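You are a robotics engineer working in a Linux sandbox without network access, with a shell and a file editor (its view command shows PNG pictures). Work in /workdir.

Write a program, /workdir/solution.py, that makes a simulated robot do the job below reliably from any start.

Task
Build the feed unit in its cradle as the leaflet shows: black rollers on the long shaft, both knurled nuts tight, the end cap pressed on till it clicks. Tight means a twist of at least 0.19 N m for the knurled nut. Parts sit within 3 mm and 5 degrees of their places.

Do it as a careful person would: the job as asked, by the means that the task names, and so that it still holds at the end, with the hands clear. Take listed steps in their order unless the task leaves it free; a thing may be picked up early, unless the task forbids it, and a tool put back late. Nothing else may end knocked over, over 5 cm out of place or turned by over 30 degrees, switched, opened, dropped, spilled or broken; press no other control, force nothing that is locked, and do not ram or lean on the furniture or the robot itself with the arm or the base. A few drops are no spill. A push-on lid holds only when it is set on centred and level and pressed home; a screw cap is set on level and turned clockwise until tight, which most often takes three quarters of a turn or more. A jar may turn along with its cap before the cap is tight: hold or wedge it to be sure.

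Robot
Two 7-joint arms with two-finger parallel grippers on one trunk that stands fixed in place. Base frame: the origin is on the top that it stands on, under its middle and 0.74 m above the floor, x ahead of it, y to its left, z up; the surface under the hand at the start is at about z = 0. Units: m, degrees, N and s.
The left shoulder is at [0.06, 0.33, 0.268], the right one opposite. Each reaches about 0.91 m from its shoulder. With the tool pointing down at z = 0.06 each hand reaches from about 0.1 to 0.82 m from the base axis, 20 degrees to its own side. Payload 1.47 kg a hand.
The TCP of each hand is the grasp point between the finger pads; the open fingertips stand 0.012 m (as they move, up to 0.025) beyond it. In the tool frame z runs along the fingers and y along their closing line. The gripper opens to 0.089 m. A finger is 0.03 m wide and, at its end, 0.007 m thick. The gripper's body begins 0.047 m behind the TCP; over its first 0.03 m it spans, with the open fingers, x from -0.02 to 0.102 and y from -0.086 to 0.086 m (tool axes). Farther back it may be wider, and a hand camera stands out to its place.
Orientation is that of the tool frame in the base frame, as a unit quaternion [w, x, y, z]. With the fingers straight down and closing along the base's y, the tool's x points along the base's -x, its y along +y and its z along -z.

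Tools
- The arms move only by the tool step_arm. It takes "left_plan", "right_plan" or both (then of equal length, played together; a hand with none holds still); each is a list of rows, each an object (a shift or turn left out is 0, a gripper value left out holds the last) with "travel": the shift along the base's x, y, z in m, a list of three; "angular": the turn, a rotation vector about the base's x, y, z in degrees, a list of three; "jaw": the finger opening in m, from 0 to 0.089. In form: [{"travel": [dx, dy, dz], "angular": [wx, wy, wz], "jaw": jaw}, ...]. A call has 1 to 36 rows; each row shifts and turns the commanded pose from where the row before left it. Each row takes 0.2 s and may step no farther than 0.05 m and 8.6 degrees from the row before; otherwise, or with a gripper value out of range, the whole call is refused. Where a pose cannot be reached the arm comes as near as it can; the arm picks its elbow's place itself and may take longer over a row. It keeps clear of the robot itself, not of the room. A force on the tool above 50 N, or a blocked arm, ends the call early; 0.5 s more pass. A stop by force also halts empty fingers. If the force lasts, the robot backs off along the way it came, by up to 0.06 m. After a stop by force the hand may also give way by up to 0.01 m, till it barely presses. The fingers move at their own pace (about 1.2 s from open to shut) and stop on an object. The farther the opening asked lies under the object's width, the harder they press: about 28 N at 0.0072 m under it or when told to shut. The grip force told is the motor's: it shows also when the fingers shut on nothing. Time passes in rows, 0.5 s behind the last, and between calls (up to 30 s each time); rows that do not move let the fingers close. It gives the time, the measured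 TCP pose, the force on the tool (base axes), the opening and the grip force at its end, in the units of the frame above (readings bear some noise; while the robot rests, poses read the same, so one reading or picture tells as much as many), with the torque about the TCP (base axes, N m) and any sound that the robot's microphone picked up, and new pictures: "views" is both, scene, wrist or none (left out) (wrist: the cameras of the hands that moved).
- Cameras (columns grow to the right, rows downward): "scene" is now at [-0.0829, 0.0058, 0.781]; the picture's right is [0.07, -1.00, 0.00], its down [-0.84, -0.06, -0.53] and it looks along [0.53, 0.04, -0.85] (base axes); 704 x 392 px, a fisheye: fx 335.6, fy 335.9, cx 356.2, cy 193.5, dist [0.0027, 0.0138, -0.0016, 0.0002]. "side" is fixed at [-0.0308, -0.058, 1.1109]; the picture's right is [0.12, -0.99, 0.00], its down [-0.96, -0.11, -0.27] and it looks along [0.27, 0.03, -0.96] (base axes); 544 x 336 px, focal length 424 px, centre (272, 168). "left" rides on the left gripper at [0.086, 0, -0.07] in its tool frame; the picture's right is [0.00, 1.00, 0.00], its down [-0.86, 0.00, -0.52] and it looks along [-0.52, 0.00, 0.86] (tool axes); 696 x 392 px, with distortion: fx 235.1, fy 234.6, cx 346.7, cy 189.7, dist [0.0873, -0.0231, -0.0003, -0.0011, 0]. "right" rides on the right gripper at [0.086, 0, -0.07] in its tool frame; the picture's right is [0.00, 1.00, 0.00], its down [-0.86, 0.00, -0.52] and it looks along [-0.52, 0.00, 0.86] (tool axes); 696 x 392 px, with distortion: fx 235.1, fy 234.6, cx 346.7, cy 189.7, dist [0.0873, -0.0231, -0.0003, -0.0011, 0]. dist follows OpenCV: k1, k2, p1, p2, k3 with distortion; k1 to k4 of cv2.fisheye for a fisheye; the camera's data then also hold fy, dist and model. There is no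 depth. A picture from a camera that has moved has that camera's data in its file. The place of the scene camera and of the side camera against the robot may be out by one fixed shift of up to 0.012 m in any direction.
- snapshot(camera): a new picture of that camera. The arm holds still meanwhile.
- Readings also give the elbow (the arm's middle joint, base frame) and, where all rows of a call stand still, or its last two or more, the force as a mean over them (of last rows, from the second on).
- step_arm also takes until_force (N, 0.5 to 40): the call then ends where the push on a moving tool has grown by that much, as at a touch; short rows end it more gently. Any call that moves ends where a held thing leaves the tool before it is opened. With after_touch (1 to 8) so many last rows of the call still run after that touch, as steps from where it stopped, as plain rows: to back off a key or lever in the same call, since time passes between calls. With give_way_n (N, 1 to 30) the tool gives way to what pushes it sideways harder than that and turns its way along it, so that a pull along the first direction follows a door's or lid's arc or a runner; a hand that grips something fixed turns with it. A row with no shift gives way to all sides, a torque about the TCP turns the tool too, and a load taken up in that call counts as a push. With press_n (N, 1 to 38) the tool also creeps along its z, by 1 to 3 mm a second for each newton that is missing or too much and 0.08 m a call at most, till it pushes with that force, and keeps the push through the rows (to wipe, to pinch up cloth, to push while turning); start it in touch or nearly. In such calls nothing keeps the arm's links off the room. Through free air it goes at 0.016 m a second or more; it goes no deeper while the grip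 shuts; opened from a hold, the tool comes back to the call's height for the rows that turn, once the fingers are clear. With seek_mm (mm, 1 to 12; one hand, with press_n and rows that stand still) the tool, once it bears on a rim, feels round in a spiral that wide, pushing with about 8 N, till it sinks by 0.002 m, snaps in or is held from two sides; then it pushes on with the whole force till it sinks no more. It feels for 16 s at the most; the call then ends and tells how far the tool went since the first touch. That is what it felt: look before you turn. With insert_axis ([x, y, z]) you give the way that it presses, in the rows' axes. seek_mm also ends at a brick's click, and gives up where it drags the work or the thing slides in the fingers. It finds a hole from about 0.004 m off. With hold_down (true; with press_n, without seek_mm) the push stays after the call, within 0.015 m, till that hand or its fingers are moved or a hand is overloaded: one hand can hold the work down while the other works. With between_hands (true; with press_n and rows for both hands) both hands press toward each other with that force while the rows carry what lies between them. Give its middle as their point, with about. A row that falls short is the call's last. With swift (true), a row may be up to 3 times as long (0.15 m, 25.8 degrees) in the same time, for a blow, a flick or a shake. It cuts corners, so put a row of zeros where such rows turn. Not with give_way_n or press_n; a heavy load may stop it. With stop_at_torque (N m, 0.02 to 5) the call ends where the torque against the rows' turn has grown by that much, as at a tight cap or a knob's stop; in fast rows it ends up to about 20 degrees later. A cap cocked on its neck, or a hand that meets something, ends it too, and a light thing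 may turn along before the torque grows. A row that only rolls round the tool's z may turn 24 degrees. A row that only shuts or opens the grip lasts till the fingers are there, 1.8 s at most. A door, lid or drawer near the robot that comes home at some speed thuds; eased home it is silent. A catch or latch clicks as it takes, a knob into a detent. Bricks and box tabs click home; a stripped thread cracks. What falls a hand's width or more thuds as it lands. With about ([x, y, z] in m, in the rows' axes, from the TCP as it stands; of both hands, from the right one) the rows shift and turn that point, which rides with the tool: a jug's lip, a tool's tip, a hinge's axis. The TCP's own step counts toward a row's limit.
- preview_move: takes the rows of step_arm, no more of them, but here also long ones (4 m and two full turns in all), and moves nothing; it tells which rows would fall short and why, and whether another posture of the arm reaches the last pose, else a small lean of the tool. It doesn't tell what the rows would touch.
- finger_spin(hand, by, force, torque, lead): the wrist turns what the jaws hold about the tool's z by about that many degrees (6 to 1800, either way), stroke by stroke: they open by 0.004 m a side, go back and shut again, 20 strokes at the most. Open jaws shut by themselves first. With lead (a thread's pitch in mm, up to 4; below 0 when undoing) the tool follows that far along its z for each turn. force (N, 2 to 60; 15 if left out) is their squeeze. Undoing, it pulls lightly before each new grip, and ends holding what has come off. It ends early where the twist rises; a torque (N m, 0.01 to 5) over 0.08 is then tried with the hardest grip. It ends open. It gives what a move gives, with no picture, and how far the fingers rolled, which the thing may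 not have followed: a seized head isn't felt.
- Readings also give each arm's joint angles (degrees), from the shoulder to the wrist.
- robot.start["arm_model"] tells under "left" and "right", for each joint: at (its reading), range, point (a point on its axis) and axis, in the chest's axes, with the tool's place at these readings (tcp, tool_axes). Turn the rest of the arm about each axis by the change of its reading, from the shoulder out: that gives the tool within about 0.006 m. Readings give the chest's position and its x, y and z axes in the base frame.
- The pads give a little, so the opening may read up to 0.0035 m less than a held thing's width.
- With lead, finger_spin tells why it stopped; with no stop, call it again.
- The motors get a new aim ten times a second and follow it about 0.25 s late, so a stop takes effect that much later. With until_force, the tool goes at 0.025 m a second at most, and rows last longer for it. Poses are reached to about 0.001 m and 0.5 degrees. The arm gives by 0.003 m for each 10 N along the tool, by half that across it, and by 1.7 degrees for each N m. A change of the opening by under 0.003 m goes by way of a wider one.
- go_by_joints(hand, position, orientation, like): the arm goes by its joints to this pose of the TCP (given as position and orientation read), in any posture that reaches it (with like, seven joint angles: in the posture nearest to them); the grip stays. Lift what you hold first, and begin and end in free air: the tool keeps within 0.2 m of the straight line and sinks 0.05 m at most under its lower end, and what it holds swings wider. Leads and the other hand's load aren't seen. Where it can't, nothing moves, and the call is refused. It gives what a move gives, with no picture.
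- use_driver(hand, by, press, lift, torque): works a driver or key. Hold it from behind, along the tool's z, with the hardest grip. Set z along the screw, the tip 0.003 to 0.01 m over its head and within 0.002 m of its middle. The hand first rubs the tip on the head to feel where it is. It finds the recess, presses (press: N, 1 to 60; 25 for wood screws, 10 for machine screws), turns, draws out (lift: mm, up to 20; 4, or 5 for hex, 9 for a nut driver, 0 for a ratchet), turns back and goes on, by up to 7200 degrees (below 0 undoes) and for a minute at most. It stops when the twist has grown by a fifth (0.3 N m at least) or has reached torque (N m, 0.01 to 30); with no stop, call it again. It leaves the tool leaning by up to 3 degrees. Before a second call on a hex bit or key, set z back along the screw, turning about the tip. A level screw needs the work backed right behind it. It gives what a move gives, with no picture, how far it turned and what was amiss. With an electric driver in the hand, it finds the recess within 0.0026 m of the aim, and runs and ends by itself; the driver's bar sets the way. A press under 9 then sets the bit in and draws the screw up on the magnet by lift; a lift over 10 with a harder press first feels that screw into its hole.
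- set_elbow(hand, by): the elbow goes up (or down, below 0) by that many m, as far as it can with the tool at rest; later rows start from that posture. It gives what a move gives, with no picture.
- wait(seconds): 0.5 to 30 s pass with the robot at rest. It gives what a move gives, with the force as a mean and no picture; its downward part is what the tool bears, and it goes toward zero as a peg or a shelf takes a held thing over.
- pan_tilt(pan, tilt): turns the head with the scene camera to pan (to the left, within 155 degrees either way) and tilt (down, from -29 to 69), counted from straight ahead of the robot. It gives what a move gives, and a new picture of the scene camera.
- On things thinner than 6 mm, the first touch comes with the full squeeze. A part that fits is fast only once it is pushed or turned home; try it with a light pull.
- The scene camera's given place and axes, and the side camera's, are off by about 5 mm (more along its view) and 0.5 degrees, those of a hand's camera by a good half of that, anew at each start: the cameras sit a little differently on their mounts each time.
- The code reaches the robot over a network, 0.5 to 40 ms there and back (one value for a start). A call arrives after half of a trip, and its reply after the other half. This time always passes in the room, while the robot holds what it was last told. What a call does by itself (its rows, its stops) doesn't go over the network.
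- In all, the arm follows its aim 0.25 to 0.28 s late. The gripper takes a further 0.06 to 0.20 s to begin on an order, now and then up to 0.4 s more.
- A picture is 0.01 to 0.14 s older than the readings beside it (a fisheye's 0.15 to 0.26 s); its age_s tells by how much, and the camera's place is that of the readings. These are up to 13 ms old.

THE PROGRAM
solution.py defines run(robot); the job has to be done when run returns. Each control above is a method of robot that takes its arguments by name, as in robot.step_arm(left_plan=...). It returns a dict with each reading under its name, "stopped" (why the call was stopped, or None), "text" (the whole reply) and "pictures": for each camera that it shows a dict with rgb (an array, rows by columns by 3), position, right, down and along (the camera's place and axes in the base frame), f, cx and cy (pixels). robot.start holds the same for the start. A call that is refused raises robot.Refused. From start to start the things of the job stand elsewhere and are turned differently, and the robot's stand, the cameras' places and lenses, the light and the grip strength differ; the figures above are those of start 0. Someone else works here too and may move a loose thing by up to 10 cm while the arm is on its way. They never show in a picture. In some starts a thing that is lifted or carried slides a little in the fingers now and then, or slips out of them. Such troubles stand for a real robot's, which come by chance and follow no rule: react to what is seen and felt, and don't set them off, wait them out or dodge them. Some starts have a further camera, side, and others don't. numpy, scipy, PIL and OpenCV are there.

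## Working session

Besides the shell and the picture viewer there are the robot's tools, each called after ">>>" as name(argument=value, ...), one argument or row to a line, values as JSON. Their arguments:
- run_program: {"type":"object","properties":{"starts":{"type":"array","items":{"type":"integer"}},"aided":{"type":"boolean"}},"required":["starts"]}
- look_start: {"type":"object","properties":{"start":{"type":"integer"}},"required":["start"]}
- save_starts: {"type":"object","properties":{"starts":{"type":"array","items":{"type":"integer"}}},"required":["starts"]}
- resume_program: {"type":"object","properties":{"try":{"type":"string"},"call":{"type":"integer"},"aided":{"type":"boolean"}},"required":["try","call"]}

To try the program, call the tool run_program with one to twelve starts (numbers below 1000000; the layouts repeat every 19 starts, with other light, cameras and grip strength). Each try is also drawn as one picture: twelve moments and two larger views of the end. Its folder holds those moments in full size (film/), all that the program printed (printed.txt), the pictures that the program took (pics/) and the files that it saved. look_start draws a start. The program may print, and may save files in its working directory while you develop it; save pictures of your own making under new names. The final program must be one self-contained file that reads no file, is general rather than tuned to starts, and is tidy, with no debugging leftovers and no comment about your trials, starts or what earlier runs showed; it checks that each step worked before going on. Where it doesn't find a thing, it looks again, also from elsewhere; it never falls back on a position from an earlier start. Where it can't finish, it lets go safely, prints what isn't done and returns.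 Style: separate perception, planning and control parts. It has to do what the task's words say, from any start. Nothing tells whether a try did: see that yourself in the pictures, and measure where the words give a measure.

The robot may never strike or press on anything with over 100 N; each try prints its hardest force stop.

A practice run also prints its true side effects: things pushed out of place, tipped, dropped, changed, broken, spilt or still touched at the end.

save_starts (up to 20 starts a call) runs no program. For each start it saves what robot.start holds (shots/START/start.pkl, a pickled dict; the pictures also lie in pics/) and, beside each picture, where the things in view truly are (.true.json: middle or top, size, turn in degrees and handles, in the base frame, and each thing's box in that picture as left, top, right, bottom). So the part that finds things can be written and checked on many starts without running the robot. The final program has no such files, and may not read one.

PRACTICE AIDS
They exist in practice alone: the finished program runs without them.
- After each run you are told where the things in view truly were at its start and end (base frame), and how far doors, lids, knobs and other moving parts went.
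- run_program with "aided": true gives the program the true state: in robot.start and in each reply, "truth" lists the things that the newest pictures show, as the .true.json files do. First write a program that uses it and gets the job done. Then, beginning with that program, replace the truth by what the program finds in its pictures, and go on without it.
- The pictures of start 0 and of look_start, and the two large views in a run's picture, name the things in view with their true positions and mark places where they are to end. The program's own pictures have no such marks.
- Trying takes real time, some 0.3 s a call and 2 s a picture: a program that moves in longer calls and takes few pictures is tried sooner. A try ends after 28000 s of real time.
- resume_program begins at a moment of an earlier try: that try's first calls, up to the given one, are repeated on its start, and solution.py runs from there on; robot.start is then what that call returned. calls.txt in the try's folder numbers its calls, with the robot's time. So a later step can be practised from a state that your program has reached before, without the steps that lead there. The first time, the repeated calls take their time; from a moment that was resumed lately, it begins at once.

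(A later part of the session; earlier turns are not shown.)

```bash
cd /workdir/dev; cat src/c_plan.py
```

```text
# ======================================================================================================================
# Planning
# ======================================================================================================================

Pose = namedtuple("Pose", "place axes")

CAMERA_PLACE, CAMERA_AXES = np.array([0.086, 0, -0.07]), np.array([[0, 1, 0], [-0.86, 0, -0.52], [-0.52, 0, 0.86]]).T
WIDE_OPEN = 0.089
HAND_LENGTH = 0.247
TRAVEL_HEIGHT = 0.21
NEAREST = 0.25
ROLL_RANGE = (28, 332)
WRIST_RANGE = (0.155, 0.62)
ROW_TRAVEL, CARRYING_ROW, ROW_TURN = 0.048, 0.026, 8.4
ARM_FEET = [(0.06, 0.33), (0.06, -0.33)]


def tool_axes(yaw, tilt=0.0):
    """Fingers down with the camera looking along yaw; a tilt swings the fingertips that way too."""
    return turn_z(yaw) @ turn_y(-tilt) @ UPSIDE_DOWN


def leaning(direction, upright=UP):
    """The shortest rotation from upright to direction, as a rotation vector."""
    return unit(np.cross(upright, direction)) * np.arccos(np.clip(upright @ direction, -1, 1))


def yaw_and_lean(axes):
    lean = leaning(axes[:, 2], -UP)
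    return heading(-Rotation.from_rotvec(-lean).apply(axes[:, 0])), lean


def roll_of(pose, shoulder):
    """The tool's yaw counted from the arm's own direction, which is what the last joint limits."""
    return (yaw_and_lean(pose.axes)[0] - heading(pose.place - shoulder)) % 360


def flange_and_wrist(pose, shoulder):
    """Where the hand joins the arm, and the middle of the wrist, which stands off the tool's axis."""
    flange = pose.place - HAND_LENGTH * pose.axes[:, 2]
    outward = at_height(flange - shoulder, 0)
    return flange, flange - 0.076 * unit(outward - (outward @ pose.axes[:, 2]) * pose.axes[:, 2])


def elbow_sag(elbow, pose, shoulder):
    """How far the elbow could rise by swinging round the line from the shoulder to the wrist."""
    axis = unit(flange_and_wrist(pose, shoulder)[1] - shoulder)
    spoke = np.cross(axis, np.cross(elbow - shoulder, axis))
    return float(np.linalg.norm(spoke) * np.hypot(*axis[:2]) - spoke[2])


def in_reach(pose, shoulder):
    """Whether the arm gets there with its elbow up, neither folded nor stretched, clear of the mast and the other arm."""
    flange, wrist = flange_and_wrist(pose, shoulder)
    outward = at_height(flange - shoulder, 0)
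    by_mast = shoulder + outward * np.clip(-shoulder @ outward / (outward @ outward), 0, 1)
    return (apart(wrist, shoulder) > WRIST_RANGE[0] and np.linalg.norm(wrist - shoulder) < WRIST_RANGE[1]
            and wrist[2] > 0.08 and apart(by_mast, (0, 0)) > 0.11
            and min(apart(point, shoulder * [1, -1, 1]) for point in (flange, (flange + pose.place) / 2)) > 0.23
            and ROLL_RANGE[0] <= roll_of(pose, shoulder) <= ROLL_RANGE[1])


def raised(pose, height):
    """The pose lifted to at least this height. Next to an arm's foot it is also drawn back along the fingers."""
    rise = max(height - pose.place[2], 0)
    back = np.clip(2 * (0.13 - min(apart(pose.place, foot) for foot in ARM_FEET)), 0, rise)
    return Pose(at_height(pose.place - back * pose.axes[:, 2], pose.place[2] + rise), pose.axes)


def just_above(pose):
    return raised(pose, pose.place[2] + 25 * MM)


def can_drop_to(pose, shoulder):
    return in_reach(pose, shoulder) and in_reach(raised(pose, TRAVEL_HEIGHT), shoulder)


def shifted(pose, travel):
    return Pose(pose.place + travel, pose.axes)


def spun(pose, centre, angles):
    """The pose turned by each of the angles about the upright line through centre."""
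    return [Pose(centre + turn @ (pose.place - centre), turn @ pose.axes) for turn in map(turn_z, angles)]


def in_tool(thing, pose):
    """A thing's pose in the frame of the tool."""
    return Thing(thing.kind, (thing.place - pose.place) @ pose.axes, pose.axes.T @ thing.axes, thing.score)


def from_tool(held, pose):
    """A held thing's pose in the base frame."""
    return Thing(held.kind, pose.place + pose.axes @ held.place, pose.axes @ held.axes, held.score)


def holding_pose(held, place, axes):
    """The tool's pose with these axes that has the held part's underside at place."""
    return Pose(place - axes @ held.place, axes)


def swing(start, start_roll, end, shoulder, longest=ROW_TRAVEL):
    """Poses from start to end, one a row, that keep off the arm's own foot and within the last joint's range."""
    def measures(pose, roll):
        out = flange_and_wrist(pose, shoulder)[0] - shoulder
        return np.r_[heading(out), np.hypot(*out[:2]), out[:2], pose.place[2], heading(pose.place - shoulder) + roll,
                     yaw_and_lean(pose.axes)[1]]

    def between(share):
        azimuth, radius, x, y, height, yaw, *lean = first + share * (last - first)
        flange = shoulder + turn_z(azimuth)[:, 0] * max(np.hypot(x, y), min(radius, NEAREST))
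        axes = Rotation.from_rotvec(lean).as_matrix() @ tool_axes(yaw)
        return Pose(at_height(flange + HAND_LENGTH * axes[:, 2], height), axes)

    first, last = measures(start, start_roll), measures(end, roll_of(end, shoulder))
    for count in itertools.count(1):
        poses = [between(share) for share in np.linspace(0, 1, count + 1)]
        if len(rows_through(poses, longest)) == count:
            return poses[1:]


def rows_through(poses, longest=ROW_TRAVEL):
    """The rows of step_arm that lead straight from each pose to the next."""
    rows = []
    for start, end in zip(poses, poses[1:]):
        travel, turn = end.place - start.place, Rotation.from_matrix(end.axes @ start.axes.T).as_rotvec(degrees=True)
        count = 1 + int(max(np.linalg.norm(travel) / longest, np.linalg.norm(turn) / ROW_TURN))
        rows += [{"travel": (travel / count).tolist(), "angular": (turn / count).tolist()} for _ in range(count)]
    return rows


def fingertip(jaw):
    """How far the fingertips stand beyond the TCP; the fingers swing on links."""
    return np.sqrt(0.055 ** 2 - (jaw / 2 - 0.009) ** 2) - 0.030


def finger_drop(axes, jaw):
    """How far the fingers' lowest corner lies below the TCP."""
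    return 15 * MM * abs(axes[2, 0]) - fingertip(jaw) * axes[2, 2]


@functools.lru_cache(maxsize=None)
def hand_points(jaw):
    """Points on the fingers, knuckles, body and camera, in the tool frame."""
    def box(*spans):
        grid = np.stack(np.meshgrid(*(np.linspace(a, b, 2 + int((b - a) / 7)) for a, b in spans)), -1).reshape(-1, 3)
        return grid[np.any(grid[..., None] == spans, axis=(1, 2))]

    half, tip = jaw / 2 / MM, fingertip(jaw) / MM
    finger = [box((-15, 15), (half, half + 7), (tip - 20, tip)), box((-15, 15), (half, half + 12), (tip - 44, tip - 20)),
              box((-13, 13), (half, half + 28), (-42, tip - 44)), box((-10, 10), (half, min(0.85 * half + 54, 86)), (-60, -33))]
    body = [box((-20, 27), (-52, 52), (-75, -42)), box((-38, 38), (-52, 52), (-140, -75)),
            box((-46, 46), (-46, 46), (-210, -140)), box((72, 108), (-14, 14), (-100, -62)),
            box((42, 72), (-8, 8), (-105, -93)), box((-56, -32), (-15, 15), (-115, -78))]
    return np.concatenate(body + finger + [points * [1, -1, 1] for points in finger]) * MM


def arm_points(pose, jaw, shoulder):
    """Points on the hand and under the wrist, in the base frame."""
    return np.concatenate([pose.place + hand_points(round(jaw, 4)) @ pose.axes.T]
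                          + [joint + circle(0.05, -0.045, 24)[0] for joint in flange_and_wrist(pose, shoulder)])


def columns(thing):
    """A thing as upright columns that stand on the bench: rows of x, y, top and radius."""
    def rod(radius, low, high, along=0.0, across=0.0):
        return [(*(thing.point(along, across, z) + lying * radius * UP), radius)
                for z in np.linspace(high, low, 1 + (thing.lean > 1) + int(lying * (high - low) / radius))]

    kind, lying = thing.kind, np.hypot(*thing.axes[:2, 2])
    if kind is None:
        return [(*thing.point(LEAFLET_LEAN * z + 0.01, across, z + 0.005), 0.012)
                for z in np.linspace(0, LEAFLET_HEIGHT, 18)
                for across in np.linspace(-1, 1, 30) * (LEAFLET_WIDTH / 2 - 0.008)]
    if isinstance(kind, Round):
        insets = np.minimum(0.6 * lying * kind.steps[:, 0], np.ptp(kind.steps[:, 1:], axis=1) / 2)
        rods = kind.steps + np.outer(insets, [0, 1, -1])
    else:
        ticks = (np.linspace(-half, half, 2 + int(half / (3.3 * MM))) for half in kind.corners[0, :2] - 5 * MM)
        rods = ([(5 * MM, 0, kind.height, *place) for place in itertools.product(*ticks)]
                + [(radius, kind.height, top, *place) for *place, top, radius in kind.posts])
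    return [column for measures in rods for column in rod(*measures)]


def surroundings(cradle):
    """The wall behind the work place and the neighbouring work places, as columns so wide that their sides are straight."""
    radius = 20.0
    return [(*cradle.point(0, -0.35 - radius, 0.8), radius)] + [
        (*cradle.point(side * (distance + radius), 0, height), radius)
        for side in (1, -1) for distance, height in ((0.41, 0.05), (0.49, 0.18))]


class Obstacles:
    """What the hand has to keep clear of, as maps of heights. Of a thing that is to be taken, only tall posts count."""

    ROBOT = [(*foot, 0.5, 0.066) for foot in ARM_FEET] + [(0.005, 0, 0.11, 0.068), (0, 0, 0.8, 0.03)]
    CORNER, CELLS = np.array([-0.3, -1.1]), np.array([1400, 2200])
    MARGINS = tuple(np.array([16, 11, 7, 4, 2, 1]) * MM)

    def __init__(self, things, taken=None):
        self.columns = self.ROBOT + [column for thing in things if thing is not taken for column in columns(thing)]
        self.columns += surroundings(next(thing for thing in things if thing.kind is CRADLE))
        if taken and taken.kind is FRAME:
            self.columns += [column for column in columns(taken) if column[2] > 0.07]
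        self.maps = {}

    def heights(self, points, margin):
        """The height of the highest obstacle within margin of each of the points."""
        if margin not in self.maps:
            self.maps[margin] = np.zeros(self.CELLS[::-1], np.float32)
            for *centre, top, radius in sorted(self.columns, key=lambda column: column[2]):
                cell = np.round((centre - self.CORNER) / MM).astype(int).tolist()
                cv2.circle(self.maps[margin], cell, round((radius + margin) / MM), float(top), -1)
        cells = np.clip(np.round((points[:, :2] - self.CORNER) / MM).astype(int), 0, self.CELLS - 1)
        return self.maps[margin][cells[:, 1], cells[:, 0]]

    def overlap(self, points, margin):
        """How far the points would have to rise to clear all that is within margin of them."""
        return np.max(self.heights(points, margin) - points[:, 2])

    def clearance(self, points):
        """About how far the points can shift sideways before they meet something."""
        return next((margin for margin in self.MARGINS if self.overlap(points, margin) < 0), 0.0)


def resting_heights(things, kind):
    """A function that tells, for middles of a fallen part, how high above the bench it could have come to rest.

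    The height is below zero where that room is taken by one of the things.
    """
    props = np.array([column for thing in things if thing.kind for column in columns(thing)])
    reach, slim = kind.size / 2, min(kind.radius, kind.height / 2) - 1.5 * MM

    def floors(middles):
        spots, which = np.unique(np.round(middles[:, :2] / 0.005) * 0.005, axis=0, return_inverse=True)
        near = props[np.linalg.norm(props[:, :2] - spots.mean(axis=0), axis=1) < 0.1 + reach]
        under = np.hypot(spots[:, :1] - near[:, 0], spots[:, 1:] - near[:, 1]) < near[:, 3] + reach
        heights = np.max(under * near[:, 2], axis=1, initial=0)[which.ravel()]
        for thing in things:
            x, y, z = np.abs((middles - (thing.middle if thing.kind else thing.point(0.1))) @ thing.axes).T
            if thing.kind is None:
                heights[(x < 0.1) & (y < LEAFLET_WIDTH / 2)] = -1
            elif isinstance(thing.kind, Slab):
                heights[(x < thing.kind.length / 2) & (y < thing.kind.width / 2) & (z < thing.kind.height / 2)] = -1
            else:
                heights[(np.hypot(x, y) < thing.kind.radius + slim) & (z < thing.kind.height / 2 + slim)] = -1
        return heights

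    return floors


def underside(thing):
    """Points that cover a thing's footprint, at its lowest height."""
    return np.array(columns(thing))[:, :3] * [1, 1, 0] + thing.extent()[0] * UP


def low_path(poses, held, jaw, shoulder, obstacles):
    """The poses, at heights that carry a held part in one arch a little above all that is in the way."""
    heights = []
    for index, pose in enumerate(poses):
        points = np.concatenate([arm_points(pose, jaw, shoulder), underside(from_tool(held, pose))])
        tops = np.clip(obstacles.heights(points, (25 if 0 < index < len(poses) - 1 else 16) * MM), 10 * MM, 0.2)
        heights.append(pose.place[2] + np.max(tops + 16 * MM - points[:, 2]))
    heights = [max(heights[max(index - 1, 0):index + 2]) for index in range(len(poses))]
    heights = np.minimum(np.maximum.accumulate(heights), np.maximum.accumulate(heights[::-1])[::-1])
    return [Pose(at_height(pose.place, height), pose.axes) for pose, height in zip(poses, heights)]


def carrying_path(start, start_roll, goal, held, jaw, shoulder, obstacles):
    """A low path from start to goal. It leads round tall things rather than over them where a short detour will do."""
    def by_way_of(*stops):
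        poses, roll = [start], start_roll
        for stop in (*stops, goal):
            poses, roll = poses + swing(poses[-1], roll, stop, shoulder, CARRYING_ROW), roll_of(stop, shoulder)
        return low_path(poses, held, jaw, shoulder, obstacles)

    def cost(path):
        blocked = any(obstacles.overlap(arm_points(pose, jaw, shoulder), 4 * MM) > 0 or not in_reach(pose, shoulder)
                      for pose in path[1:-1])
        return max(pose.place[2] for pose in (*path, goal)) + 2 * MM * len(path) + blocked

    def stops_near(pose, other):
        aside = turn_z(heading(other.place - pose.place))
        return [[]] + [[shifted(pose, aside @ [ahead, side, 0])] for ahead in (0, 0.06) for side in (-0.07, 0.07)]

    paths = [by_way_of()]
    if cost(paths[0]) > max(start.place[2], goal.place[2]) + 0.04 + 2 * MM * len(paths[0]):
        paths += [by_way_of(*first, *last) for first in stops_near(start, goal) for last in stops_near(goal, start)]
    return min(paths, key=cost)


# The fingertips' height over the underside of a part that is held for fitting. Where the fingertips are lower than
# LOWEST_BY_SHAFT, the long shaft meets the palm: parts that sit lower on a shaft slide the rest of the way.
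HOLD_HEIGHTS = {BUSH: 10.8 * MM, NUT: 3 * MM, LONG_SHAFT: 90 * MM, SHORT_SHAFT: 85 * MM}
DEEPEST_HOLD, FINGER_ROOM, LOWEST_BY_SHAFT = 2.2 * MM, 8 * MM, 73 * MM
TILTS = -75, -58, -45, -30, -20, -10, 0, 8, 15, 24, 32

Grasp = namedtuple("Grasp", "cost pose width")
Plan = namedtuple("Plan", "cost arm thing width start goal fits")


def like_turns(thing):
    """The turns about the upright that leave a thing as it is."""
    if isinstance(thing.kind, Slab):
        return [0, 180]
    return range(0, 360, 10) if abs(wrap(thing.lean, 180)) < 10 else [0]


def grasp_at(point, yaw, tilt, offset, lowest, width):
    """The tool's pose with the fingers' lowest corner at that height and point between them, offset along their width."""
    axes = tool_axes(yaw, tilt)
    place = point - offset * axes[:, 0]
    return Pose(place + axes[:, 2] * (lowest + finger_drop(axes, width) - place[2]) / axes[2, 2], axes)


def fitting_grasps(thing):
    """The ways to take a thing such that it can go straight into the unit."""
    kind = thing.kind
    if isinstance(kind, Slab):
        return [grasp for grasp in all_grasps(thing) if grasp.width == kind.width and thing.lean < 1]
    if kind.slender and thing.lean > 1:
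        return list(all_grasps(thing))
    width = 2 * kind.steps[-1, 0]
    lowest = thing.place[2] + HOLD_HEIGHTS.get(kind, DEEPEST_HOLD)
    return [Grasp(0, grasp_at(thing.place, 0, 0, 0, lowest, width), width)] * (thing.lean < 1)


def all_grasps(thing):
    """The ways to take a thing, however it lies. Those cost more that lean, are off centre or take in little of it."""
    return (slab_grasps if isinstance(thing.kind, Slab) else round_grasps)(thing)


def slab_grasps(thing):
    kind = thing.kind
    for tilt, lever in itertools.product(TILTS[3:], np.arange(-26, 27, 2) * MM):
        place, axes = grasp_at(kind.height / 2 * UP, 0, tilt, lever + 0.3 * tilt * MM, DEEPEST_HOLD, kind.width)
        pose = Pose(thing.point(*place), thing.axes @ axes)
        lowest = pose.place[2] + np.min(hand_points(kind.width + FINGER_ROOM) @ pose.axes[2])
        if lowest > -4 * MM:
            yield Grasp(abs(tilt) / 20 + abs(lever) / 0.04, shifted(pose, max(1.5 * MM - lowest, 0) * thing.axes[:, 2]), kind.width)
    for (along, _, _, radius), turn, tilt, up in itertools.product(kind.posts, (90, -90), TILTS[1:], (0.07, 0.05, 0.035)):
        point = thing.point(along, 0, up)
        lowest = max(point[2] - 8 * MM - 10 * MM * thing.axes[2, 2], 1.2 * MM)
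        yield Grasp(abs(tilt) / 50, grasp_at(point, thing.yaw + turn, tilt, 0, lowest, 2 * radius), 2 * radius)


def round_grasps(thing):
    kind, way, width = thing.kind, heading(thing.axes[:, 2]), 2 * thing.kind.radius
    heights = np.arange(MM / 2, kind.height, MM)
    radii = kind.steps[np.searchsorted(kind.steps[:, 2], heights), 0]
    radii = np.minimum(np.maximum.accumulate(radii), np.maximum.accumulate(radii[::-1])[::-1])
    contacts, lowest = thing.place + np.outer(heights, thing.axes[:, 2]), thing.extent()[0] + DEEPEST_HOLD
    holds = [(contacts[radii == kind.radius].mean(axis=0), offset, lowest, abs(offset)) for offset in np.arange(-9, 10, 3) * MM]
    if kind.slender:
        holds = [(point, 0, max(lowest, point[2] - 7 * MM), abs(height - 70 * MM))
                 for point, height in zip(contacts[10::10], heights[10::10])]
    yaws = [way] if len(like_turns(thing)) > 1 else [way, way + 180]
    for yaw, tilt, (point, offset, bottom, lever) in itertools.product(yaws, TILTS[1:], holds):
        pose = grasp_at(point, yaw, tilt, offset, bottom - (thing.lean > 45) * MM, width)
        x, _, z = ((contacts - pose.place) @ pose.axes).T
        depths = np.clip(np.minimum(15 * MM - abs(x), fingertip(width) - z) / (3 * MM), 0, 1)
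        bite = depths[radii == (radii[depths > 0].max(initial=0) if kind.slender else kind.radius)].sum()
        if bite > (8 if kind.slender else 3):
            yield Grasp(abs(tilt) / 150 + lever / 0.1 + 5 / bite, pose, width)
    if not kind.slender and abs(thing.lean - 90) < 25:
        for yaw, tilt in itertools.product([way - 90, way + 90], TILTS[3:]):
            width = kind.height + 2 * kind.radius * abs(thing.axes[2, 2])
            yield Grasp(1 + abs(tilt) / 50, grasp_at(thing.middle, yaw, tilt, 0, lowest, width), width)


def set_downs(held, width):
    """The ways to put a held part down at the origin, as (cost, pose, whether it ends upright). A shaft is laid flat."""
    for tilt in TILTS[1:]:
        axes = tool_axes(0, tilt)
        part = from_tool(held, Pose(np.zeros(3), axes))
        lean = abs(wrap(part.lean, 180)) if part.kind.reversible else part.lean
        bottom = min(part.extent()[0], -finger_drop(axes, width))
        upright = lean < 0.65 * part.kind.tips_at and not part.kind.slender
        cost = abs(lean - 90) / 5 if part.kind.slender else lean / part.kind.tips_at if upright else 3 + max(lean, 80) / 10
        yield cost + (part.extent()[0] - bottom) / 0.012, Pose(-at_height(part.middle, bottom), axes), upright


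def hover_height(thing, pose, jaw):
    """The TCP's height above a grasp at which the fingertips are a little clear of the thing."""
    tips = pose.place + fingertip(jaw) * pose.axes[:, 2]
    top = max((top for *place, top, radius in columns(thing) if apart(place, tips) < radius + 22 * MM), default=0)
    return max(min(top, thing.extent()[1]) + 12 * MM + finger_drop(pose.axes, jaw), pose.place[2])


def release_height(step):
    """The height of a part's underside at which the fingers let go of it."""
    lowest = LOWEST_BY_SHAFT - DEEPEST_HOLD
    return max(step.seat, lowest) if step.entry > lowest else step.seat


# Where a hand goes to look: ahead, to its own side and up (in m), and its yaw to its own side. The first list counts
# from the robot's base, the others from the cradle.
CRADLE_STATIONS = [(0.38, 0.17, 0.33, 180), (0.42, 0.4, 0.33, 180), (0.3, 0.25, 0.3, -90), (0.5, 0.15, 0.3, 180)]
NEAR_STATIONS = [(0.13, 0.3, 0.25, -90), (0, 0.3, 0.25, -90), (0, 0.2, 0.25, 180), (-0.07, 0.05, 0.25, 90),
                 (0.13, 0.1, 0.25, 90)]
FAR_STATIONS = [(0.05, 0.33, 0.3, 90), (0.2, 0.33, 0.33, 150), (-0.06, 0.34, 0.28, 180), (0.02, 0.08, 0.24, 180),
                (-0.12, 0.04, 0.24, -130), (-0.04, 0.14, 0.3, -70)]


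def station(origin, offset, shoulder):
    """A pose to look from, given as an offset for either arm and brought within that arm's range."""
    side = np.sign(shoulder[1])
    out = origin + np.multiply(offset[:3], [1, side, 1]) - at_height(shoulder, 0)
    azimuth, roll = heading(out), (side * offset[3] - heading(out)) % 360
    place = shoulder + turn_z(azimuth)[:, 0] * np.clip(np.hypot(*out[:2]), NEAREST, 0.55)
    return Pose(at_height(place, out[2]), tool_axes(azimuth + np.clip(roll, ROLL_RANGE[0] + 5, ROLL_RANGE[1] - 5)))


def close_stations(point, lowest, shoulder, obstacles):
    """Up to three poses, above the height lowest, from which a hand's camera sees point closely from different sides."""
    options = []
    for roll, tilt, distance, aside in itertools.product(range(30, 331, 15), (0, 20, -25), (0.16, 0.19, 0.23, 0.28, 0.34),
                                                         ((0, 0), (0, -0.5), (0.5, -0.2), (-0.5, -0.2))):
        axes = tool_axes(heading(point - shoulder) + roll, tilt)
        sight = axes @ unit(CAMERA_AXES @ [*aside, 1])
        options.append((distance + abs(tilt) / 500 + 0.1 * np.hypot(*aside) + abs(wrap(roll - 60, 120)) / 6000,
                        sight, Pose(point - distance * sight - axes @ CAMERA_PLACE, axes)))
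    options.sort(key=lambda option: option[0])
    sights, stations = [], []
    for least_angle, (_, sight, pose) in itertools.product((42, 20), options):
        if (len(stations) < 3 and all(sight @ other < np.cos(np.radians(least_angle)) for other in sights)
                and pose.place[2] > lowest and sight[2] < -0.55 and can_drop_to(pose, shoulder)
                and obstacles.overlap(raised(pose, TRAVEL_HEIGHT).place[None], 0.07) < -0.02
                and obstacles.overlap(arm_points(pose, WIDE_OPEN, shoulder), 16 * MM) < -0.015):
            sights.append(sight)
            stations.append(pose)
    return sorted(stations, key=lambda pose: roll_of(pose, shoulder))


def seat_stations(seat, shoulder, roll):
    """Poses above a place in the unit from which the camera looks across the cradle, the nearest to roll first."""
    poses = [Pose(at_height(seat.place, 0.19), tool_axes(seat.yaw + turn)) for turn in (70, 110, -70, -110)]
    return sorted((pose for pose in poses if in_reach(pose, shoulder)), key=lambda pose: abs(roll_of(pose, shoulder) - roll))


def crowds(thing, points, margin):
    """Whether a thing comes within margin of the points."""
    return any(np.any((np.hypot(points[:, 0] - x, points[:, 1] - y) < radius + margin) & (points[:, 2] < top))
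               for x, y, top, radius in columns(thing))


class Planner:
    """Chooses the arm, the grasp and the goal for moving one thing, among the others that stand on the bench."""

    def __init__(self, thing, things, cradle, arms):
        self.thing, self.cradle, self.arms = thing, cradle, arms
        self.obstacles = Obstacles(things, thing)

    def cost_of(self, pose, jaw, arm):
        """What it costs to come down to this pose from above: more where room is tight, infinite where there is none."""
        if not can_drop_to(pose, arm.shoulder):
            return np.inf
        room = self.obstacles.clearance(arm_points(pose, jaw, arm.shoulder))
        failures = sum(np.linalg.norm(pose.place - failed.place) < 0.025 and np.trace(pose.axes.T @ failed.axes) > 2.8
                       for failed in arm.failed_poses)
        return 3 * MM / room + failures ** 3 if room else np.inf

    def costed(self, poses, jaw, arm):
        """The poses that the arm can take, as (cost, roll, pose)."""
        costs = [self.cost_of(pose, jaw, arm) for pose in poses]
        return [(cost, roll_of(pose, arm.shoulder), pose) for cost, pose in zip(costs, poses) if cost < np.inf]

    def starts(self, grasp, arm):
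        poses = spun(grasp.pose, self.thing.middle, like_turns(self.thing))
        return [(cost + grasp.cost + 0.15 * arm.parked + abs(roll - arm.roll) / 3600, roll, pose)
                for cost, roll, pose in self.costed(poses, grasp.width + FINGER_ROOM, arm)]

    def joined_up(self, arm, grasp, starts, goals, fits):
        return [Plan(start_cost + goal_cost + abs(goal_roll - start_roll) / 1800, arm, self.thing, grasp.width, start, goal, fits)
                for start_cost, start_roll, start in starts for goal_cost, goal_roll, goal in goals]

    def fitters(self):
        return [arm for arm in self.arms if 0.23 < apart(self.cradle.place, arm.shoulder) < 0.62]

    def is_handy(self):
        """Whether an arm that reaches the cradle can take the thing for fitting, with room to spare."""
        return any(cost < 1.2 for grasp in fitting_grasps(self.thing) for arm in self.fitters()
                   for cost, _, _ in self.starts(grasp, arm))

    def plans_to_fit(self, step):
        """Plans that take the thing straight to its place in the unit."""
        place, plans = self.cradle.point(step.along, 0, release_height(step)), []
        for grasp, arm in itertools.product(fitting_grasps(self.thing), self.arms):
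            starts = self.starts(grasp, arm)
            if starts:
                held, axes = in_tool(self.thing, grasp.pose), tool_axes(self.cradle.yaw)
                axes = Rotation.from_rotvec(-leaning(axes @ held.axes[:, 2])).as_matrix() @ axes
                goals = spun(Pose(place - axes @ held.place, axes), place, like_turns(Thing(step.kind, place)))
                plans += self.joined_up(arm, grasp, starts, self.costed(goals, grasp.width + FINGER_ROOM, arm), True)
        return plans

    def free_spots(self):
        """The roomiest spots near the cradle that an arm can fetch a part from."""
        spots = np.array([spot for spot in self.cradle.place + lattice([-0.2, -0.3, 0], [0.16, 0.3, 0], 0.02)
                          if spot[0] > 0.14 and all(apart(spot, arm.shoulder) > 0.26 for arm in self.arms)
                          and any(apart(spot, arm.shoulder) < 0.6 for arm in self.fitters())])
        room = sum((self.obstacles.heights(spots, margin) <= most).astype(float)
                   for margin, most in ((0.03, 0), (0.045, 0), (0.06, 0), (0.08, 0.03), (0.12, 0.03)))
        kept = []
        for spot in spots[np.argsort(np.linalg.norm(spots - self.thing.place, axis=1) - 0.12 * room)]:
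            if all(apart(spot, other) > 0.05 for other in kept):
                kept.append(spot)
        return kept[:30]

    def plans_to_set_aside(self):
        """Plans that put the thing on a free spot, upright or else as near to upright as the hand can turn it."""
        options = []
        for grasp in all_grasps(self.thing):
            ways = sorted(set_downs(in_tool(self.thing, grasp.pose), grasp.width), key=lambda way: way[0])
            options += [(grasp.cost + cost, grasp, pose, upright) for cost, pose, upright in ways[:1]]
        spots, plans = self.free_spots(), []
        for cost, grasp, pose, upright in sorted(options, key=lambda option: option[0]):
            if plans and cost + 1 > min(plan.cost for plan in plans):
                break
            for arm in self.arms:
                starts = self.starts(grasp._replace(cost=cost), arm)
                if starts:
                    plans += self.joined_up(arm, grasp, starts, self.resting_poses(arm, grasp, pose, upright, spots), False)
        return plans

    def resting_poses(self, arm, grasp, pose, upright, spots):
        """The first few poses at the spots that leave room to put the part down and to take it again."""
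        held, jaw, goals = in_tool(self.thing, grasp.pose), grasp.width + 3 * FINGER_ROOM, []
        for rank, spot in enumerate(spots):
            for cost, roll, goal in self.costed(spun(shifted(pose, spot + MM * UP), spot, range(0, 360, 20)), jaw, arm):
                part = from_tool(held, goal)
                righting = grasp_at(spot, heading(-part.axes[:, 2]), TILTS[-2], 0, DEEPEST_HOLD, jaw)
                cost += 0.03 * rank + (0 if upright else min(1.5, *(self.cost_of(righting, jaw, other) for other in self.arms)))
                if not self.obstacles.heights(underside(part), 0.03).any():
                    goals.append((cost, roll, goal))
            if len(goals) > 25:
                break
        return goals
```

```bash
cd /workdir/dev; cat src/d_act.py
```

```text
# ======================================================================================================================
# Control
# ======================================================================================================================

GUARDED_BELOW = 0.15
LIGHT_FORCE, GUARD_FORCE, CAP_FORCE = 2.8, 6, 18
SLOW_ROW = 1.1 * MM
FEELING_OFFSETS = np.concatenate([circle(radius * MM, count=count)[0] for radius, count in ((0, 2), (1.2, 5), (2.6, 8))])


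class Trouble(Exception):
    """A step did not work."""


class Defeat(Exception):
    """The work cannot go on."""


class Arm:
    """One arm with its gripper and camera. held is the part between its fingers, in the tool frame."""

    def __init__(self, robot, name):
        self.robot, self.name, self.reply = robot, name, robot.start
        self.shoulder = np.add(robot.start["chest position"], robot.start["arm_model"][name]["point"][0])
        self.side = np.sign(self.shoulder[1])
        self.mount, self.gains = np.zeros(6), np.ones(3)
        self.parked = False
        self.held, self.held_width = None, 0.0
        self.failed_poses, self.sounds = [], ""

    def read(self, reading):
        return np.array(self.reply[f"{self.name}_{reading}"], float)

    @property
    def pose(self):
        return Pose(self.read("position"), Rotation.from_quat(np.roll(self.read("orientation"), -1)).as_matrix())

    @property
    def width(self):
        return float(self.read("gripper_width"))

    @property
    def roll(self):
        by_joint = 180 + self.side * self.read("joint angles")[6]
        return by_joint + wrap(roll_of(self.pose, self.shoulder) - by_joint)

    @property
    def twisted(self):
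        """Whether the shoulder has wound far round or the wrist has flipped over."""
        joints = self.read("joint angles")
        return abs(joints[0]) > 135 or max(abs(joints[2]), abs(joints[4])) > 100 or joints[5] < 0

    @property
    def load(self):
        return from_tool(self.held, self.pose)

    def play(self, rows_from_here, preview=False, **options):
        """Plays the rows that the function gives, and watches the grip. Gives why they ended early, or None."""
        self.parked = False
        for _ in range(3):
            rows, stopped = rows_from_here(), None
            while rows and not stopped:
                plan, rows = {f"{self.name}_plan": rows[:36]}, rows[36:]
                if preview and "fall short" in self.robot.preview_move(**plan)["text"]:
                    return "out of reach"
                self.reply = self.robot.step_arm(**plan, **options)
                self.sounds += str(self.reply.get("heard", ""))
                stopped = self.reply["stopped"] or ("out of reach" if "out of reach" in self.reply["text"] else None)
            if self.held and self.width < self.held_width - 4 * MM:
                kind, self.held = self.held.kind, None
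                raise Trouble(f"the {kind.name} slipped out of the fingers")
            if "left the tool" not in str(stopped):
                break
        return stopped

    def move(self, goal, longest=ROW_TRAVEL, **options):
        return self.play(lambda: rows_through([self.pose, goal], longest), **options)

    def set_jaw(self, jaw):
        self.play(lambda: [{"jaw": min(max(jaw, 0), WIDE_OPEN)}])

    def arrive(self, goal, stopped):
        pose = self.pose
        if np.linalg.norm(pose.place - goal.place) > (3 if stopped else 15) * MM or np.trace(pose.axes.T @ goal.axes) < 2.997:
            raise Trouble(f"the {self.name} hand did not get to {np.round(goal.place, 3)} ({stopped})")

    def travel(self, goal, height=TRAVEL_HEIGHT, jaw=WIDE_OPEN):
        """Takes the empty hand up to at least this height, across while the jaw is set, and down to goal."""
        def rows():
            clear = just_above(self.pose) if self.pose.place[2] < GUARDED_BELOW else self.pose
            start = raised(clear, height)
            across = rows_through([start, *swing(start, self.roll, raised(goal, height), self.shoulder), goal])
            across[0]["jaw"] = jaw
            return rows_through([self.pose, clear, start]) + across

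        self.arrive(goal, self.play(rows, preview=True))
        sag = elbow_sag(self.read("elbow"), self.pose, self.shoulder)
        if sag > 15 * MM:
            with contextlib.suppress(self.robot.Refused):
                self.reply = self.robot.set_elbow(hand=self.name, by=sag)

    def carry(self, goal, obstacles):
        """Takes the held part gently to goal or above it, no higher than the things on the way call for."""
        def rows():
            start = just_above(self.pose)
            path = carrying_path(start, self.roll, goal, self.held, round(self.held_width, 3), self.shoulder, obstacles)
            return rows_through([self.pose, start, *path, raised(goal, path[-1].place[2])], CARRYING_ROW)

        stopped = self.play(rows, preview=True)
        self.arrive(raised(goal, self.pose.place[2]), stopped)

    def descend(self, goal):
        """Goes to goal unless something is in the way. It takes a second touch to be sure of that."""
        self.arrive(goal, self.move(goal, until_force=GUARD_FORCE) and self.move(goal, until_force=GUARD_FORCE))

    def settle(self, goal, within=0.4 * MM):
        """Corrects for the joints' friction until the held part's underside, or else the TCP, is where goal has it."""
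        point = self.held.place if self.held else np.zeros(3)
        for _ in range(6):
            pose = self.pose
            error = goal.place - pose.place + (goal.axes - pose.axes) @ point
            if np.hypot(*error[:2]) < within and abs(error[2]) < within + 0.3 * MM:
                break
            self.move(shifted(pose, 0.8 * error))

    def feel_down(self, depth, force=LIGHT_FORCE):
        """Goes slowly down by depth or until something bears the hand. Tells whether something did."""
        return bool(self.move(shifted(self.pose, -depth * UP), SLOW_ROW, until_force=force))

    def stir(self):
        """Leads the held part once round a small circle while pressing it lightly down."""
        pose, ring = self.pose, circle(0.8 * MM, count=8)[0]
        rows = rows_through([pose, *(shifted(pose, point) for point in ring), pose])
        self.play(lambda: rows, press_n=LIGHT_FORCE, insert_axis=[0, 0, -1])

    def grip(self, thing, width, aside=0.0):
        """Shuts the fingers on a thing. That brings its middle to aside along their closing line."""
        self.set_jaw(0)
        if abs(self.width - width + 0.5 * MM) > (2.5 if thing.lean < 1 else 8) * MM or self.width < 5 * MM:
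            self.set_jaw(max(width, self.width) + FINGER_ROOM)
            raise Trouble(f"the fingers did not shut properly on the {thing.kind.name}")
        self.held, self.held_width = in_tool(thing, self.pose), self.width
        self.held.place[1] += aside - self.held.point(up=thing.kind.height / 2 * (thing.lean > 1))[1]

    def let_go(self):
        self.held = None
        self.set_jaw(self.held_width + FINGER_ROOM)

    def park(self):
        """Takes the empty hand out to its own side, with the elbow up; by the joints where rows do not get it there."""
        if self.parked:
            return
        azimuth = 85 * self.side
        goal = Pose(at_height(self.shoulder + 0.35 * turn_z(azimuth)[:, 0], 0.35), tool_axes(azimuth + 180))
        with contextlib.suppress(Trouble):
            self.travel(goal, 0.26)
        if self.twisted or apart(self.pose.place, goal.place) > 0.05:
            self.move(raised(self.pose, goal.place[2]))
            if self.pose.place[2] < 0.2:
                raise Trouble(f"the {self.name} hand cannot rise")
            self.reply = self.robot.go_by_joints(
                hand=self.name, position=goal.place.tolist(), like=[-85, -15, 0, 115, 0, 80, 0],
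                orientation=np.roll(Rotation.from_matrix(goal.axes).as_quat(), 1).tolist())
        self.parked = True

    def look(self):
        self.reply = self.robot.wait(seconds=0.5)
        return View(self.robot.snapshot(camera=self.name)["pictures"][self.name], self.mount, self.gains)


class Scout:
    """Takes the hand cameras round to find things. One arm works at a time while the other waits at the side."""

    def __init__(self, arms):
        self.arms, self.bench, self.origin, self.first_views = arms, None, np.zeros(3), []

    def use(self, arm):
        for other in sorted(self.arms, key=lambda other: other is arm):
            if other is not arm or arm.twisted:
                other.park()
        return arm

    def look_from(self, arm, poses):
        """The views from those of the poses that the arm gets to."""
        views = []
        for pose in poses:
            if can_drop_to(pose, arm.shoulder):
                with contextlib.suppress(Trouble):
                    self.use(arm).travel(pose)
                    views.append(arm.look())
        return views

    def sweep(self, arm, offsets):
        return self.look_from(arm, [station(self.origin, offset, arm.shoulder) for offset in offsets])

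    def find_cradle(self):
        for offset, arm in itertools.product(CRADLE_STATIONS, self.arms):
            for view in self.sweep(arm, [offset]):
                for cradle in find_slabs([view], CRADLE, (0.35, 0.1 * arm.side), (0.2, 0.45)):
                    return cradle
        raise Trouble("the cradle is not to be seen")

    def survey(self):
        """Finds the cradle, calibrates both cameras on it and lists what stands round it."""
        cradle, estimates = self.find_cradle(), []
        self.origin = cradle.place
        for arm in self.arms:
            facing = heading(cradle.place - arm.shoulder) + 180
            views = self.sweep(arm, NEAR_STATIONS)
            close = self.look_from(arm, [Pose(cradle.point(up=0.18), tool_axes(facing + arm.side * turn))
                                         for turn in (-135, -45, 45, 135)])
            sightings = [(view, 0, seeming) for view in views + close if view.overlooks(cradle.place)
                         for seeming in find_slabs([view], CRADLE, cradle.place, 0.05)[:1]]
            if sightings:
                arm.mount, refined = calibrate(sightings, [sightings[0][2]], arm.mount)
                arm.gains = colour_gains([view for view, _, _ in sightings], refined[0])
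                estimates += refined * (1 + 2 * len(close))
            for view in views + close:
                view.remount(arm.mount)
                view.balance(arm.gains)
            self.first_views += views + close
        if not estimates:
            raise Trouble("the cradle does not show clearly")
        yaw = cradle.yaw + np.mean([wrap(estimate.yaw - cradle.yaw, 180) for estimate in estimates])
        self.bench = Bench(Thing(CRADLE, np.mean([estimate.place for estimate in estimates], axis=0), turn_z(yaw)))
        for part in self.bench.update(self.first_views):
            if self.bench.lacks(part.kind):
                self.bench.loose.append(part)
            elif part.kind in SMALL_PARTS and apart(part.place, cradle.place) > 0.36:
                self.bench.fixtures.append(part)
        if self.bench.lacking:
            self.look_again(FAR_STATIONS)
        return self.bench

    def look_again(self, offsets):
        """Brings the list of the parts that stand upright up to date. Gives the views."""
        views = [view for arm in sorted(self.arms, key=lambda arm: arm.parked) for view in self.sweep(arm, offsets)]
        if not views:
            raise Trouble("the hands cannot get round to look")
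        for view in views:
            view.earlier = next((old for old in self.first_views if np.linalg.norm(old.eye - view.eye) < 4 * MM), None)
        for part in self.bench.update(views):
            self.admit(part)
        return views

    def search(self):
        """Looks over the bench again, and from other places if need be, for the parts that are lacking, any way up."""
        bench = self.bench
        for offsets in (NEAR_STATIONS, FAR_STATIONS):
            views = self.look_again(offsets) if bench.lacking else []
            for kind in bench.lacking:
                for guess in find_tumbled(kind, views, self.origin, bench.SPREAD, resting_heights(bench.things, kind))[:4]:
                    self.admit(guess)

    def sees_in_unit(self, arm, part, least):
        """Whether a part shows at this place in the unit. A doubtful view is followed by others."""
        scores = []
        for pose in seat_stations(part, arm.shoulder, arm.roll):
            scores += [seen_at_seat(part, view).score for view in self.look_from(arm, [pose])]
            if scores and np.mean(scores) > least + 0.08:
                break
        return bool(scores) and np.mean(scores) > least

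    def admit(self, guess):
        """Lists a part as found if its kind is lacking. Unless it is in the holder, it has to stand a close look first."""
        bench, kind = self.bench, guess.kind
        if not bench.lacks(kind):
            return
        if kind.slender and guess.lean < 1:
            bench.loose.append(guess)
            return
        obstacles, views = Obstacles(bench.things), []
        lowest = 0.135 if bench.lacks(FRAME) or kind is PLATE else guess.middle[2] + 0.055
        options = [(close_stations(guess.middle, lowest, arm.shoulder, obstacles), arm) for arm in self.arms]
        options.sort(key=lambda option: 0.05 * option[1].parked - sum(0.4 - pose.place[2] for pose in option[0]))
        for stations, arm in options:
            if len(views) < 3:
                views += self.look_from(arm, stations)
        if len(views) > 1:
            part = at_rest(examine(guess, views, resting_heights(bench.things, kind)))
            if part.score > 0.19:
                bench.loose.append(part)


class Builder:
    """Does the leaflet's steps in their order."""

    def __init__(self, robot):
        self.robot = robot
        self.arms = [Arm(robot, "right"), Arm(robot, "left")]
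        self.scout, self.bench = Scout(self.arms), None
        self.handy = {}

    def build(self):
        self.bench = self.scout.survey()
        for step in STEPS:
            self.do(step)
            self.bench.built.append(self.bench.in_place(step))
            print(f"Fitted: {step.kind.name}")

    def do(self, step):
        """Moves parts until the step's part is home, and takes up the work again where a move goes wrong."""
        patience, unsure = 10, self.bench.lacks(step.kind)
        while patience > 0:
            plan = None
            try:
                if unsure:
                    self.scout.search()
                if self.found_in_place(step):
                    return
                plan, patience, unsure = self.next_plan(step), patience - 0.2, False
                self.take(plan)
                if plan.fits:
                    return self.fit(plan, step, wary=patience > 7.5)
                self.put_down(plan, plan.goal, 0)
                unsure = self.bench.lacks(plan.thing.kind)
            except (Trouble, self.robot.Refused) as trouble:
                print(f"At the {step.kind.name}: {trouble}")
                patience, unsure = patience - (1 if plan else 4), True
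                if plan:
                    self.recover(plan, step)
        raise Defeat(f"the {step.kind.name} could not be fitted")

    def recover(self, plan, step):
        """Returns a part that is still held to where it came from; one that got lost over the unit may have dropped in."""
        arm, seat = plan.arm, self.bench.in_place(step)
        arm.failed_poses.append(plan.goal if arm.held else plan.start)
        if arm.held:
            with contextlib.suppress(Trouble, self.robot.Refused):
                self.put_down(plan, plan.start, plan.thing.place[2])
            if arm.held:
                arm.let_go()
        elif plan.fits and self.bench.lacks(step.kind) and apart(arm.pose.place, seat.place) < 0.06:
            seat.place[2] += UNFASTENED_LIFT.get(step.kind, 0)
            if self.scout.sees_in_unit(arm, seat, 0.3):
                self.bench.loose.append(seat)

    def found_in_place(self, step):
        """Whether a part that needs no fastening has turned up in its place; it then no longer counts as loose."""
        seat = self.bench.in_place(step)
        for part in self.bench.loose:
            if (part.kind is step.kind and part.kind not in UNFASTENED_LIFT and part.lean < 1
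                    and np.linalg.norm(part.place - seat.place) < 3 * MM):
                self.bench.loose.remove(part)
                return True
        return False

    def planner(self, part, things=None):
        return Planner(part, things or self.bench.things, self.bench.cradle, self.arms)

    def is_awkward(self, part):
        """Whether a small part has fallen over, or stands where it could not be taken for fitting when its turn comes."""
        if part not in self.handy:
            turn = max(index for index, step in enumerate(STEPS) if step.kind is part.kind)
            by_then = self.bench.fixtures + [self.bench.in_place(step) for step in STEPS[:turn]]
            self.handy[part] = part.kind not in SMALL_PARTS or part.place[2] < MM and self.planner(part, by_then).is_handy()
        return not self.handy[part]

    def best_plan(self, parts, step):
        """The best plan to fit one of the parts as the step asks, or else to set one aside, or None."""
        planners = [self.planner(part) for part in parts]
        plans = ([plan for planner in planners if planner.thing.kind is step.kind for plan in planner.plans_to_fit(step)]
                 or [plan for planner in planners for plan in planner.plans_to_set_aside()])
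        return min(plans, key=lambda plan: plan.cost, default=None)

    def in_the_way(self, plan):
        """The other loose parts that the hand would hardly get past in taking the plan's part."""
        hand = arm_points(plan.start, plan.width + FINGER_ROOM, plan.arm.shoulder)
        return [part for part in self.bench.loose if part is not plan.thing and crowds(part, hand, 3.5 * MM)]

    def next_plan(self, step):
        """The plan to fit a part of the step's kind or to make one ready. Awkward parts and those in the way go first."""
        loose = self.bench.loose
        due = [part for part in loose if part.kind is step.kind]
        for parts in [[part] for part in loose if self.is_awkward(part)] + [due]:
            plan = self.best_plan(parts, step)
            if plan:
                clearing = self.best_plan(self.in_the_way(plan), step)
                return clearing if clearing and not self.in_the_way(clearing) else plan
        for margin in (0.012, 0.03):
            plan = self.best_plan([other for other in loose if any(crowds(other, underside(part), margin) for part in due)], step)
            if plan:
                return plan
        self.bench.loose = [part for part in loose if part not in due]
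        raise Trouble("no hand can take it where it is" if due else "it is nowhere to be seen")

    def take(self, plan):
        arm, part = self.scout.use(plan.arm), plan.thing
        held, jaw, flat = in_tool(part, plan.start), plan.width + FINGER_ROOM, isinstance(part.kind, Slab)
        hover = hover_height(part, plan.start, jaw)

        def grasp(seen, height=0.0):
            if seen.score < 0.17:
                self.bench.loose.remove(plan.thing)
                raise Trouble(f"the {part.kind.name} is no longer where it was")
            return raised(holding_pose(held, seen.place, seen.axes @ held.axes.T), height)

        if flat:
            arm.travel(raised(plan.start, TRAVEL_HEIGHT))
            part = fit_on_table(part, [arm.look()])
        arm.travel(grasp(part, max(hover, GUARDED_BELOW)), jaw=jaw)
        if abs(arm.width - jaw) > MM:
            arm.set_jaw(jaw)
        arm.descend(grasp(part, hover))
        part = seen_close(part, arm.look())
        arm.settle(grasp(part, hover), 1.2 * MM)
        arm.descend(grasp(part))
        arm.settle(grasp(part), 0.6 * MM)
        self.bench.loose.remove(plan.thing)
        arm.grip(part, plan.width, held.middle[1])

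    def put_down(self, plan, goal, floor):
        """Puts the held part down on something at the height floor, and notes how it has come to lie."""
        arm = plan.arm
        arm.carry(goal, Obstacles(self.bench.things))
        above = raised(goal, goal.place[2] + (24 if arm.held.kind.slender else 8) * MM)
        arm.descend(above)
        arm.settle(above, (0.5 if arm.held.kind.slender else 2) * MM)
        arm.move(shifted(goal, -2 * MM * UP), SLOW_ROW, until_force=LIGHT_FORCE)
        part = from_tool(arm.held, Pose(arm.pose.place, goal.axes))
        arm.let_go()
        if max(part.lean, plan.thing.lean) < 1 and part.place[2] < floor + 5 * MM:
            self.bench.loose.append(Thing(part.kind, at_height(part.place, floor), part.axes, part.score))
        else:
            self.scout.admit(part)

    def fit(self, plan, step, wary):
        arm, seat = plan.arm, self.bench.in_place(step)

        def over_seat(height):
            return holding_pose(arm.held, at_height(seat.place, height), plan.goal.axes)

        arm.carry(over_seat(step.entry + 30 * MM), Obstacles(self.bench.things))
        seen = seen_close(arm.load, arm.look(), 6 * MM)
        if wary and seen.score > 0.27 and apart(seen.place, arm.load.place) > 3.2 * MM:
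            raise Trouble("it has slid in the fingers")
        arm.descend(over_seat(step.entry + 7 * MM))
        arm.settle(over_seat(step.entry + 4 * MM))
        {NUT: self.screw_on, CAP: self.press_on}.get(step.kind, self.slide_in)(arm, step, over_seat)
        if step.kind not in UNFASTENED_LIFT and not self.scout.sees_in_unit(arm, seat, 0.21):
            raise Trouble("it does not show in its place")

    @staticmethod
    def work_down(arm, goal, past):
        """Lowers the held part gently towards goal, and feels for the way in for as long as it is caught above past."""
        offsets = list(FEELING_OFFSETS)
        while arm.feel_down(arm.pose.place[2] - goal.place[2]) and arm.load.place[2] > past:
            caught = arm.pose.place[2]
            arm.stir()
            if arm.pose.place[2] > caught - 0.8 * MM:
                if not offsets:
                    raise Trouble("it does not go in")
                arm.settle(Pose(at_height(goal.place + offsets.pop(0), caught + 2 * MM), goal.axes), 0.5 * MM)

    def slide_in(self, arm, step, over_seat):
        release = release_height(step)
        goal = over_seat(release - 1.5 * MM * (release == step.seat))
        self.work_down(arm, goal, step.catch - 3.5 * MM)
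        for _ in range(3):
            if arm.load.place[2] > release + 1.2 * MM:
                arm.stir()
                arm.feel_down(arm.pose.place[2] - goal.place[2], GUARD_FORCE)
        part, pose = arm.load, arm.pose
        arm.let_go()
        if release == step.seat and not step.kind.slender and abs(part.place[2] - release + 0.5 * MM) > 1.7 * MM:
            if not abs(self.felt_excess(arm, step)) < 2 * MM:
                arm.set_jaw(arm.held_width + FINGER_ROOM)
                arm.descend(pose)
                arm.grip(part, arm.held_width)
                raise Trouble("it does not sit home")

    @staticmethod
    def felt_excess(arm, step):
        """Lays the fingertips on the part that they have let go of. Gives how much too high it is, or nan if it's gone."""
        def tips():
            return arm.pose.place[2] - finger_drop(arm.pose.axes, arm.width)

        top = step.seat + step.kind.height
        above = shifted(arm.pose, (top + 14 * MM - tips()) * UP)
        arm.move(above)
        arm.set_jaw(arm.held_width - FINGER_ROOM)
        excess = tips() - top if arm.feel_down(tips() - top + 5 * MM, GUARD_FORCE) else np.nan
        arm.move(above)
        return excess

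    def screw_on(self, arm, step, over_seat):
        self.work_down(arm, over_seat(step.seat), step.entry - 1.5 * MM)
        arm.held = None
        for _ in range(5):
            arm.reply = self.robot.finger_spin(hand=arm.name, by=1080, lead=NUT_PITCH_MM, torque=NUT_TORQUE)
            tight = "twist" in str(arm.reply["stopped"])
            if tight or arm.width < arm.held_width:
                break
        excess = self.felt_excess(arm, step)
        if np.isnan(excess):
            raise Trouble("it has come off its post")
        if not tight or excess > 2 * MM:
            raise Defeat("a knurled nut does not screw down tight")

    def press_on(self, arm, step, over_seat):
        arm.sounds = ""
        self.work_down(arm, over_seat(step.seat), step.entry - 3.5 * MM)
        arm.feel_down(arm.load.place[2] - step.seat + 9 * MM, CAP_FORCE)
        if "snap" not in arm.sounds and "click" not in arm.sounds:
            raise Trouble("it does not click")
        arm.let_go()

    def clear_hands(self):
        for arm in sorted(self.arms, key=lambda arm: arm.parked):
            try:
                arm.park()
            except (Trouble, self.robot.Refused) as trouble:
                print(f"While clearing the hands: {trouble}")


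def run(robot):
    builder = Builder(robot)
    try:
        builder.build()
        print("The feed unit is built.")
    except (Trouble, Defeat, robot.Refused) as trouble:
        done = len(builder.bench.built) if builder.bench else 0
        print(f"Stopped: {trouble}. Not done: {', '.join(step.kind.name for step in STEPS[done:])}.")
    builder.clear_hands()
```

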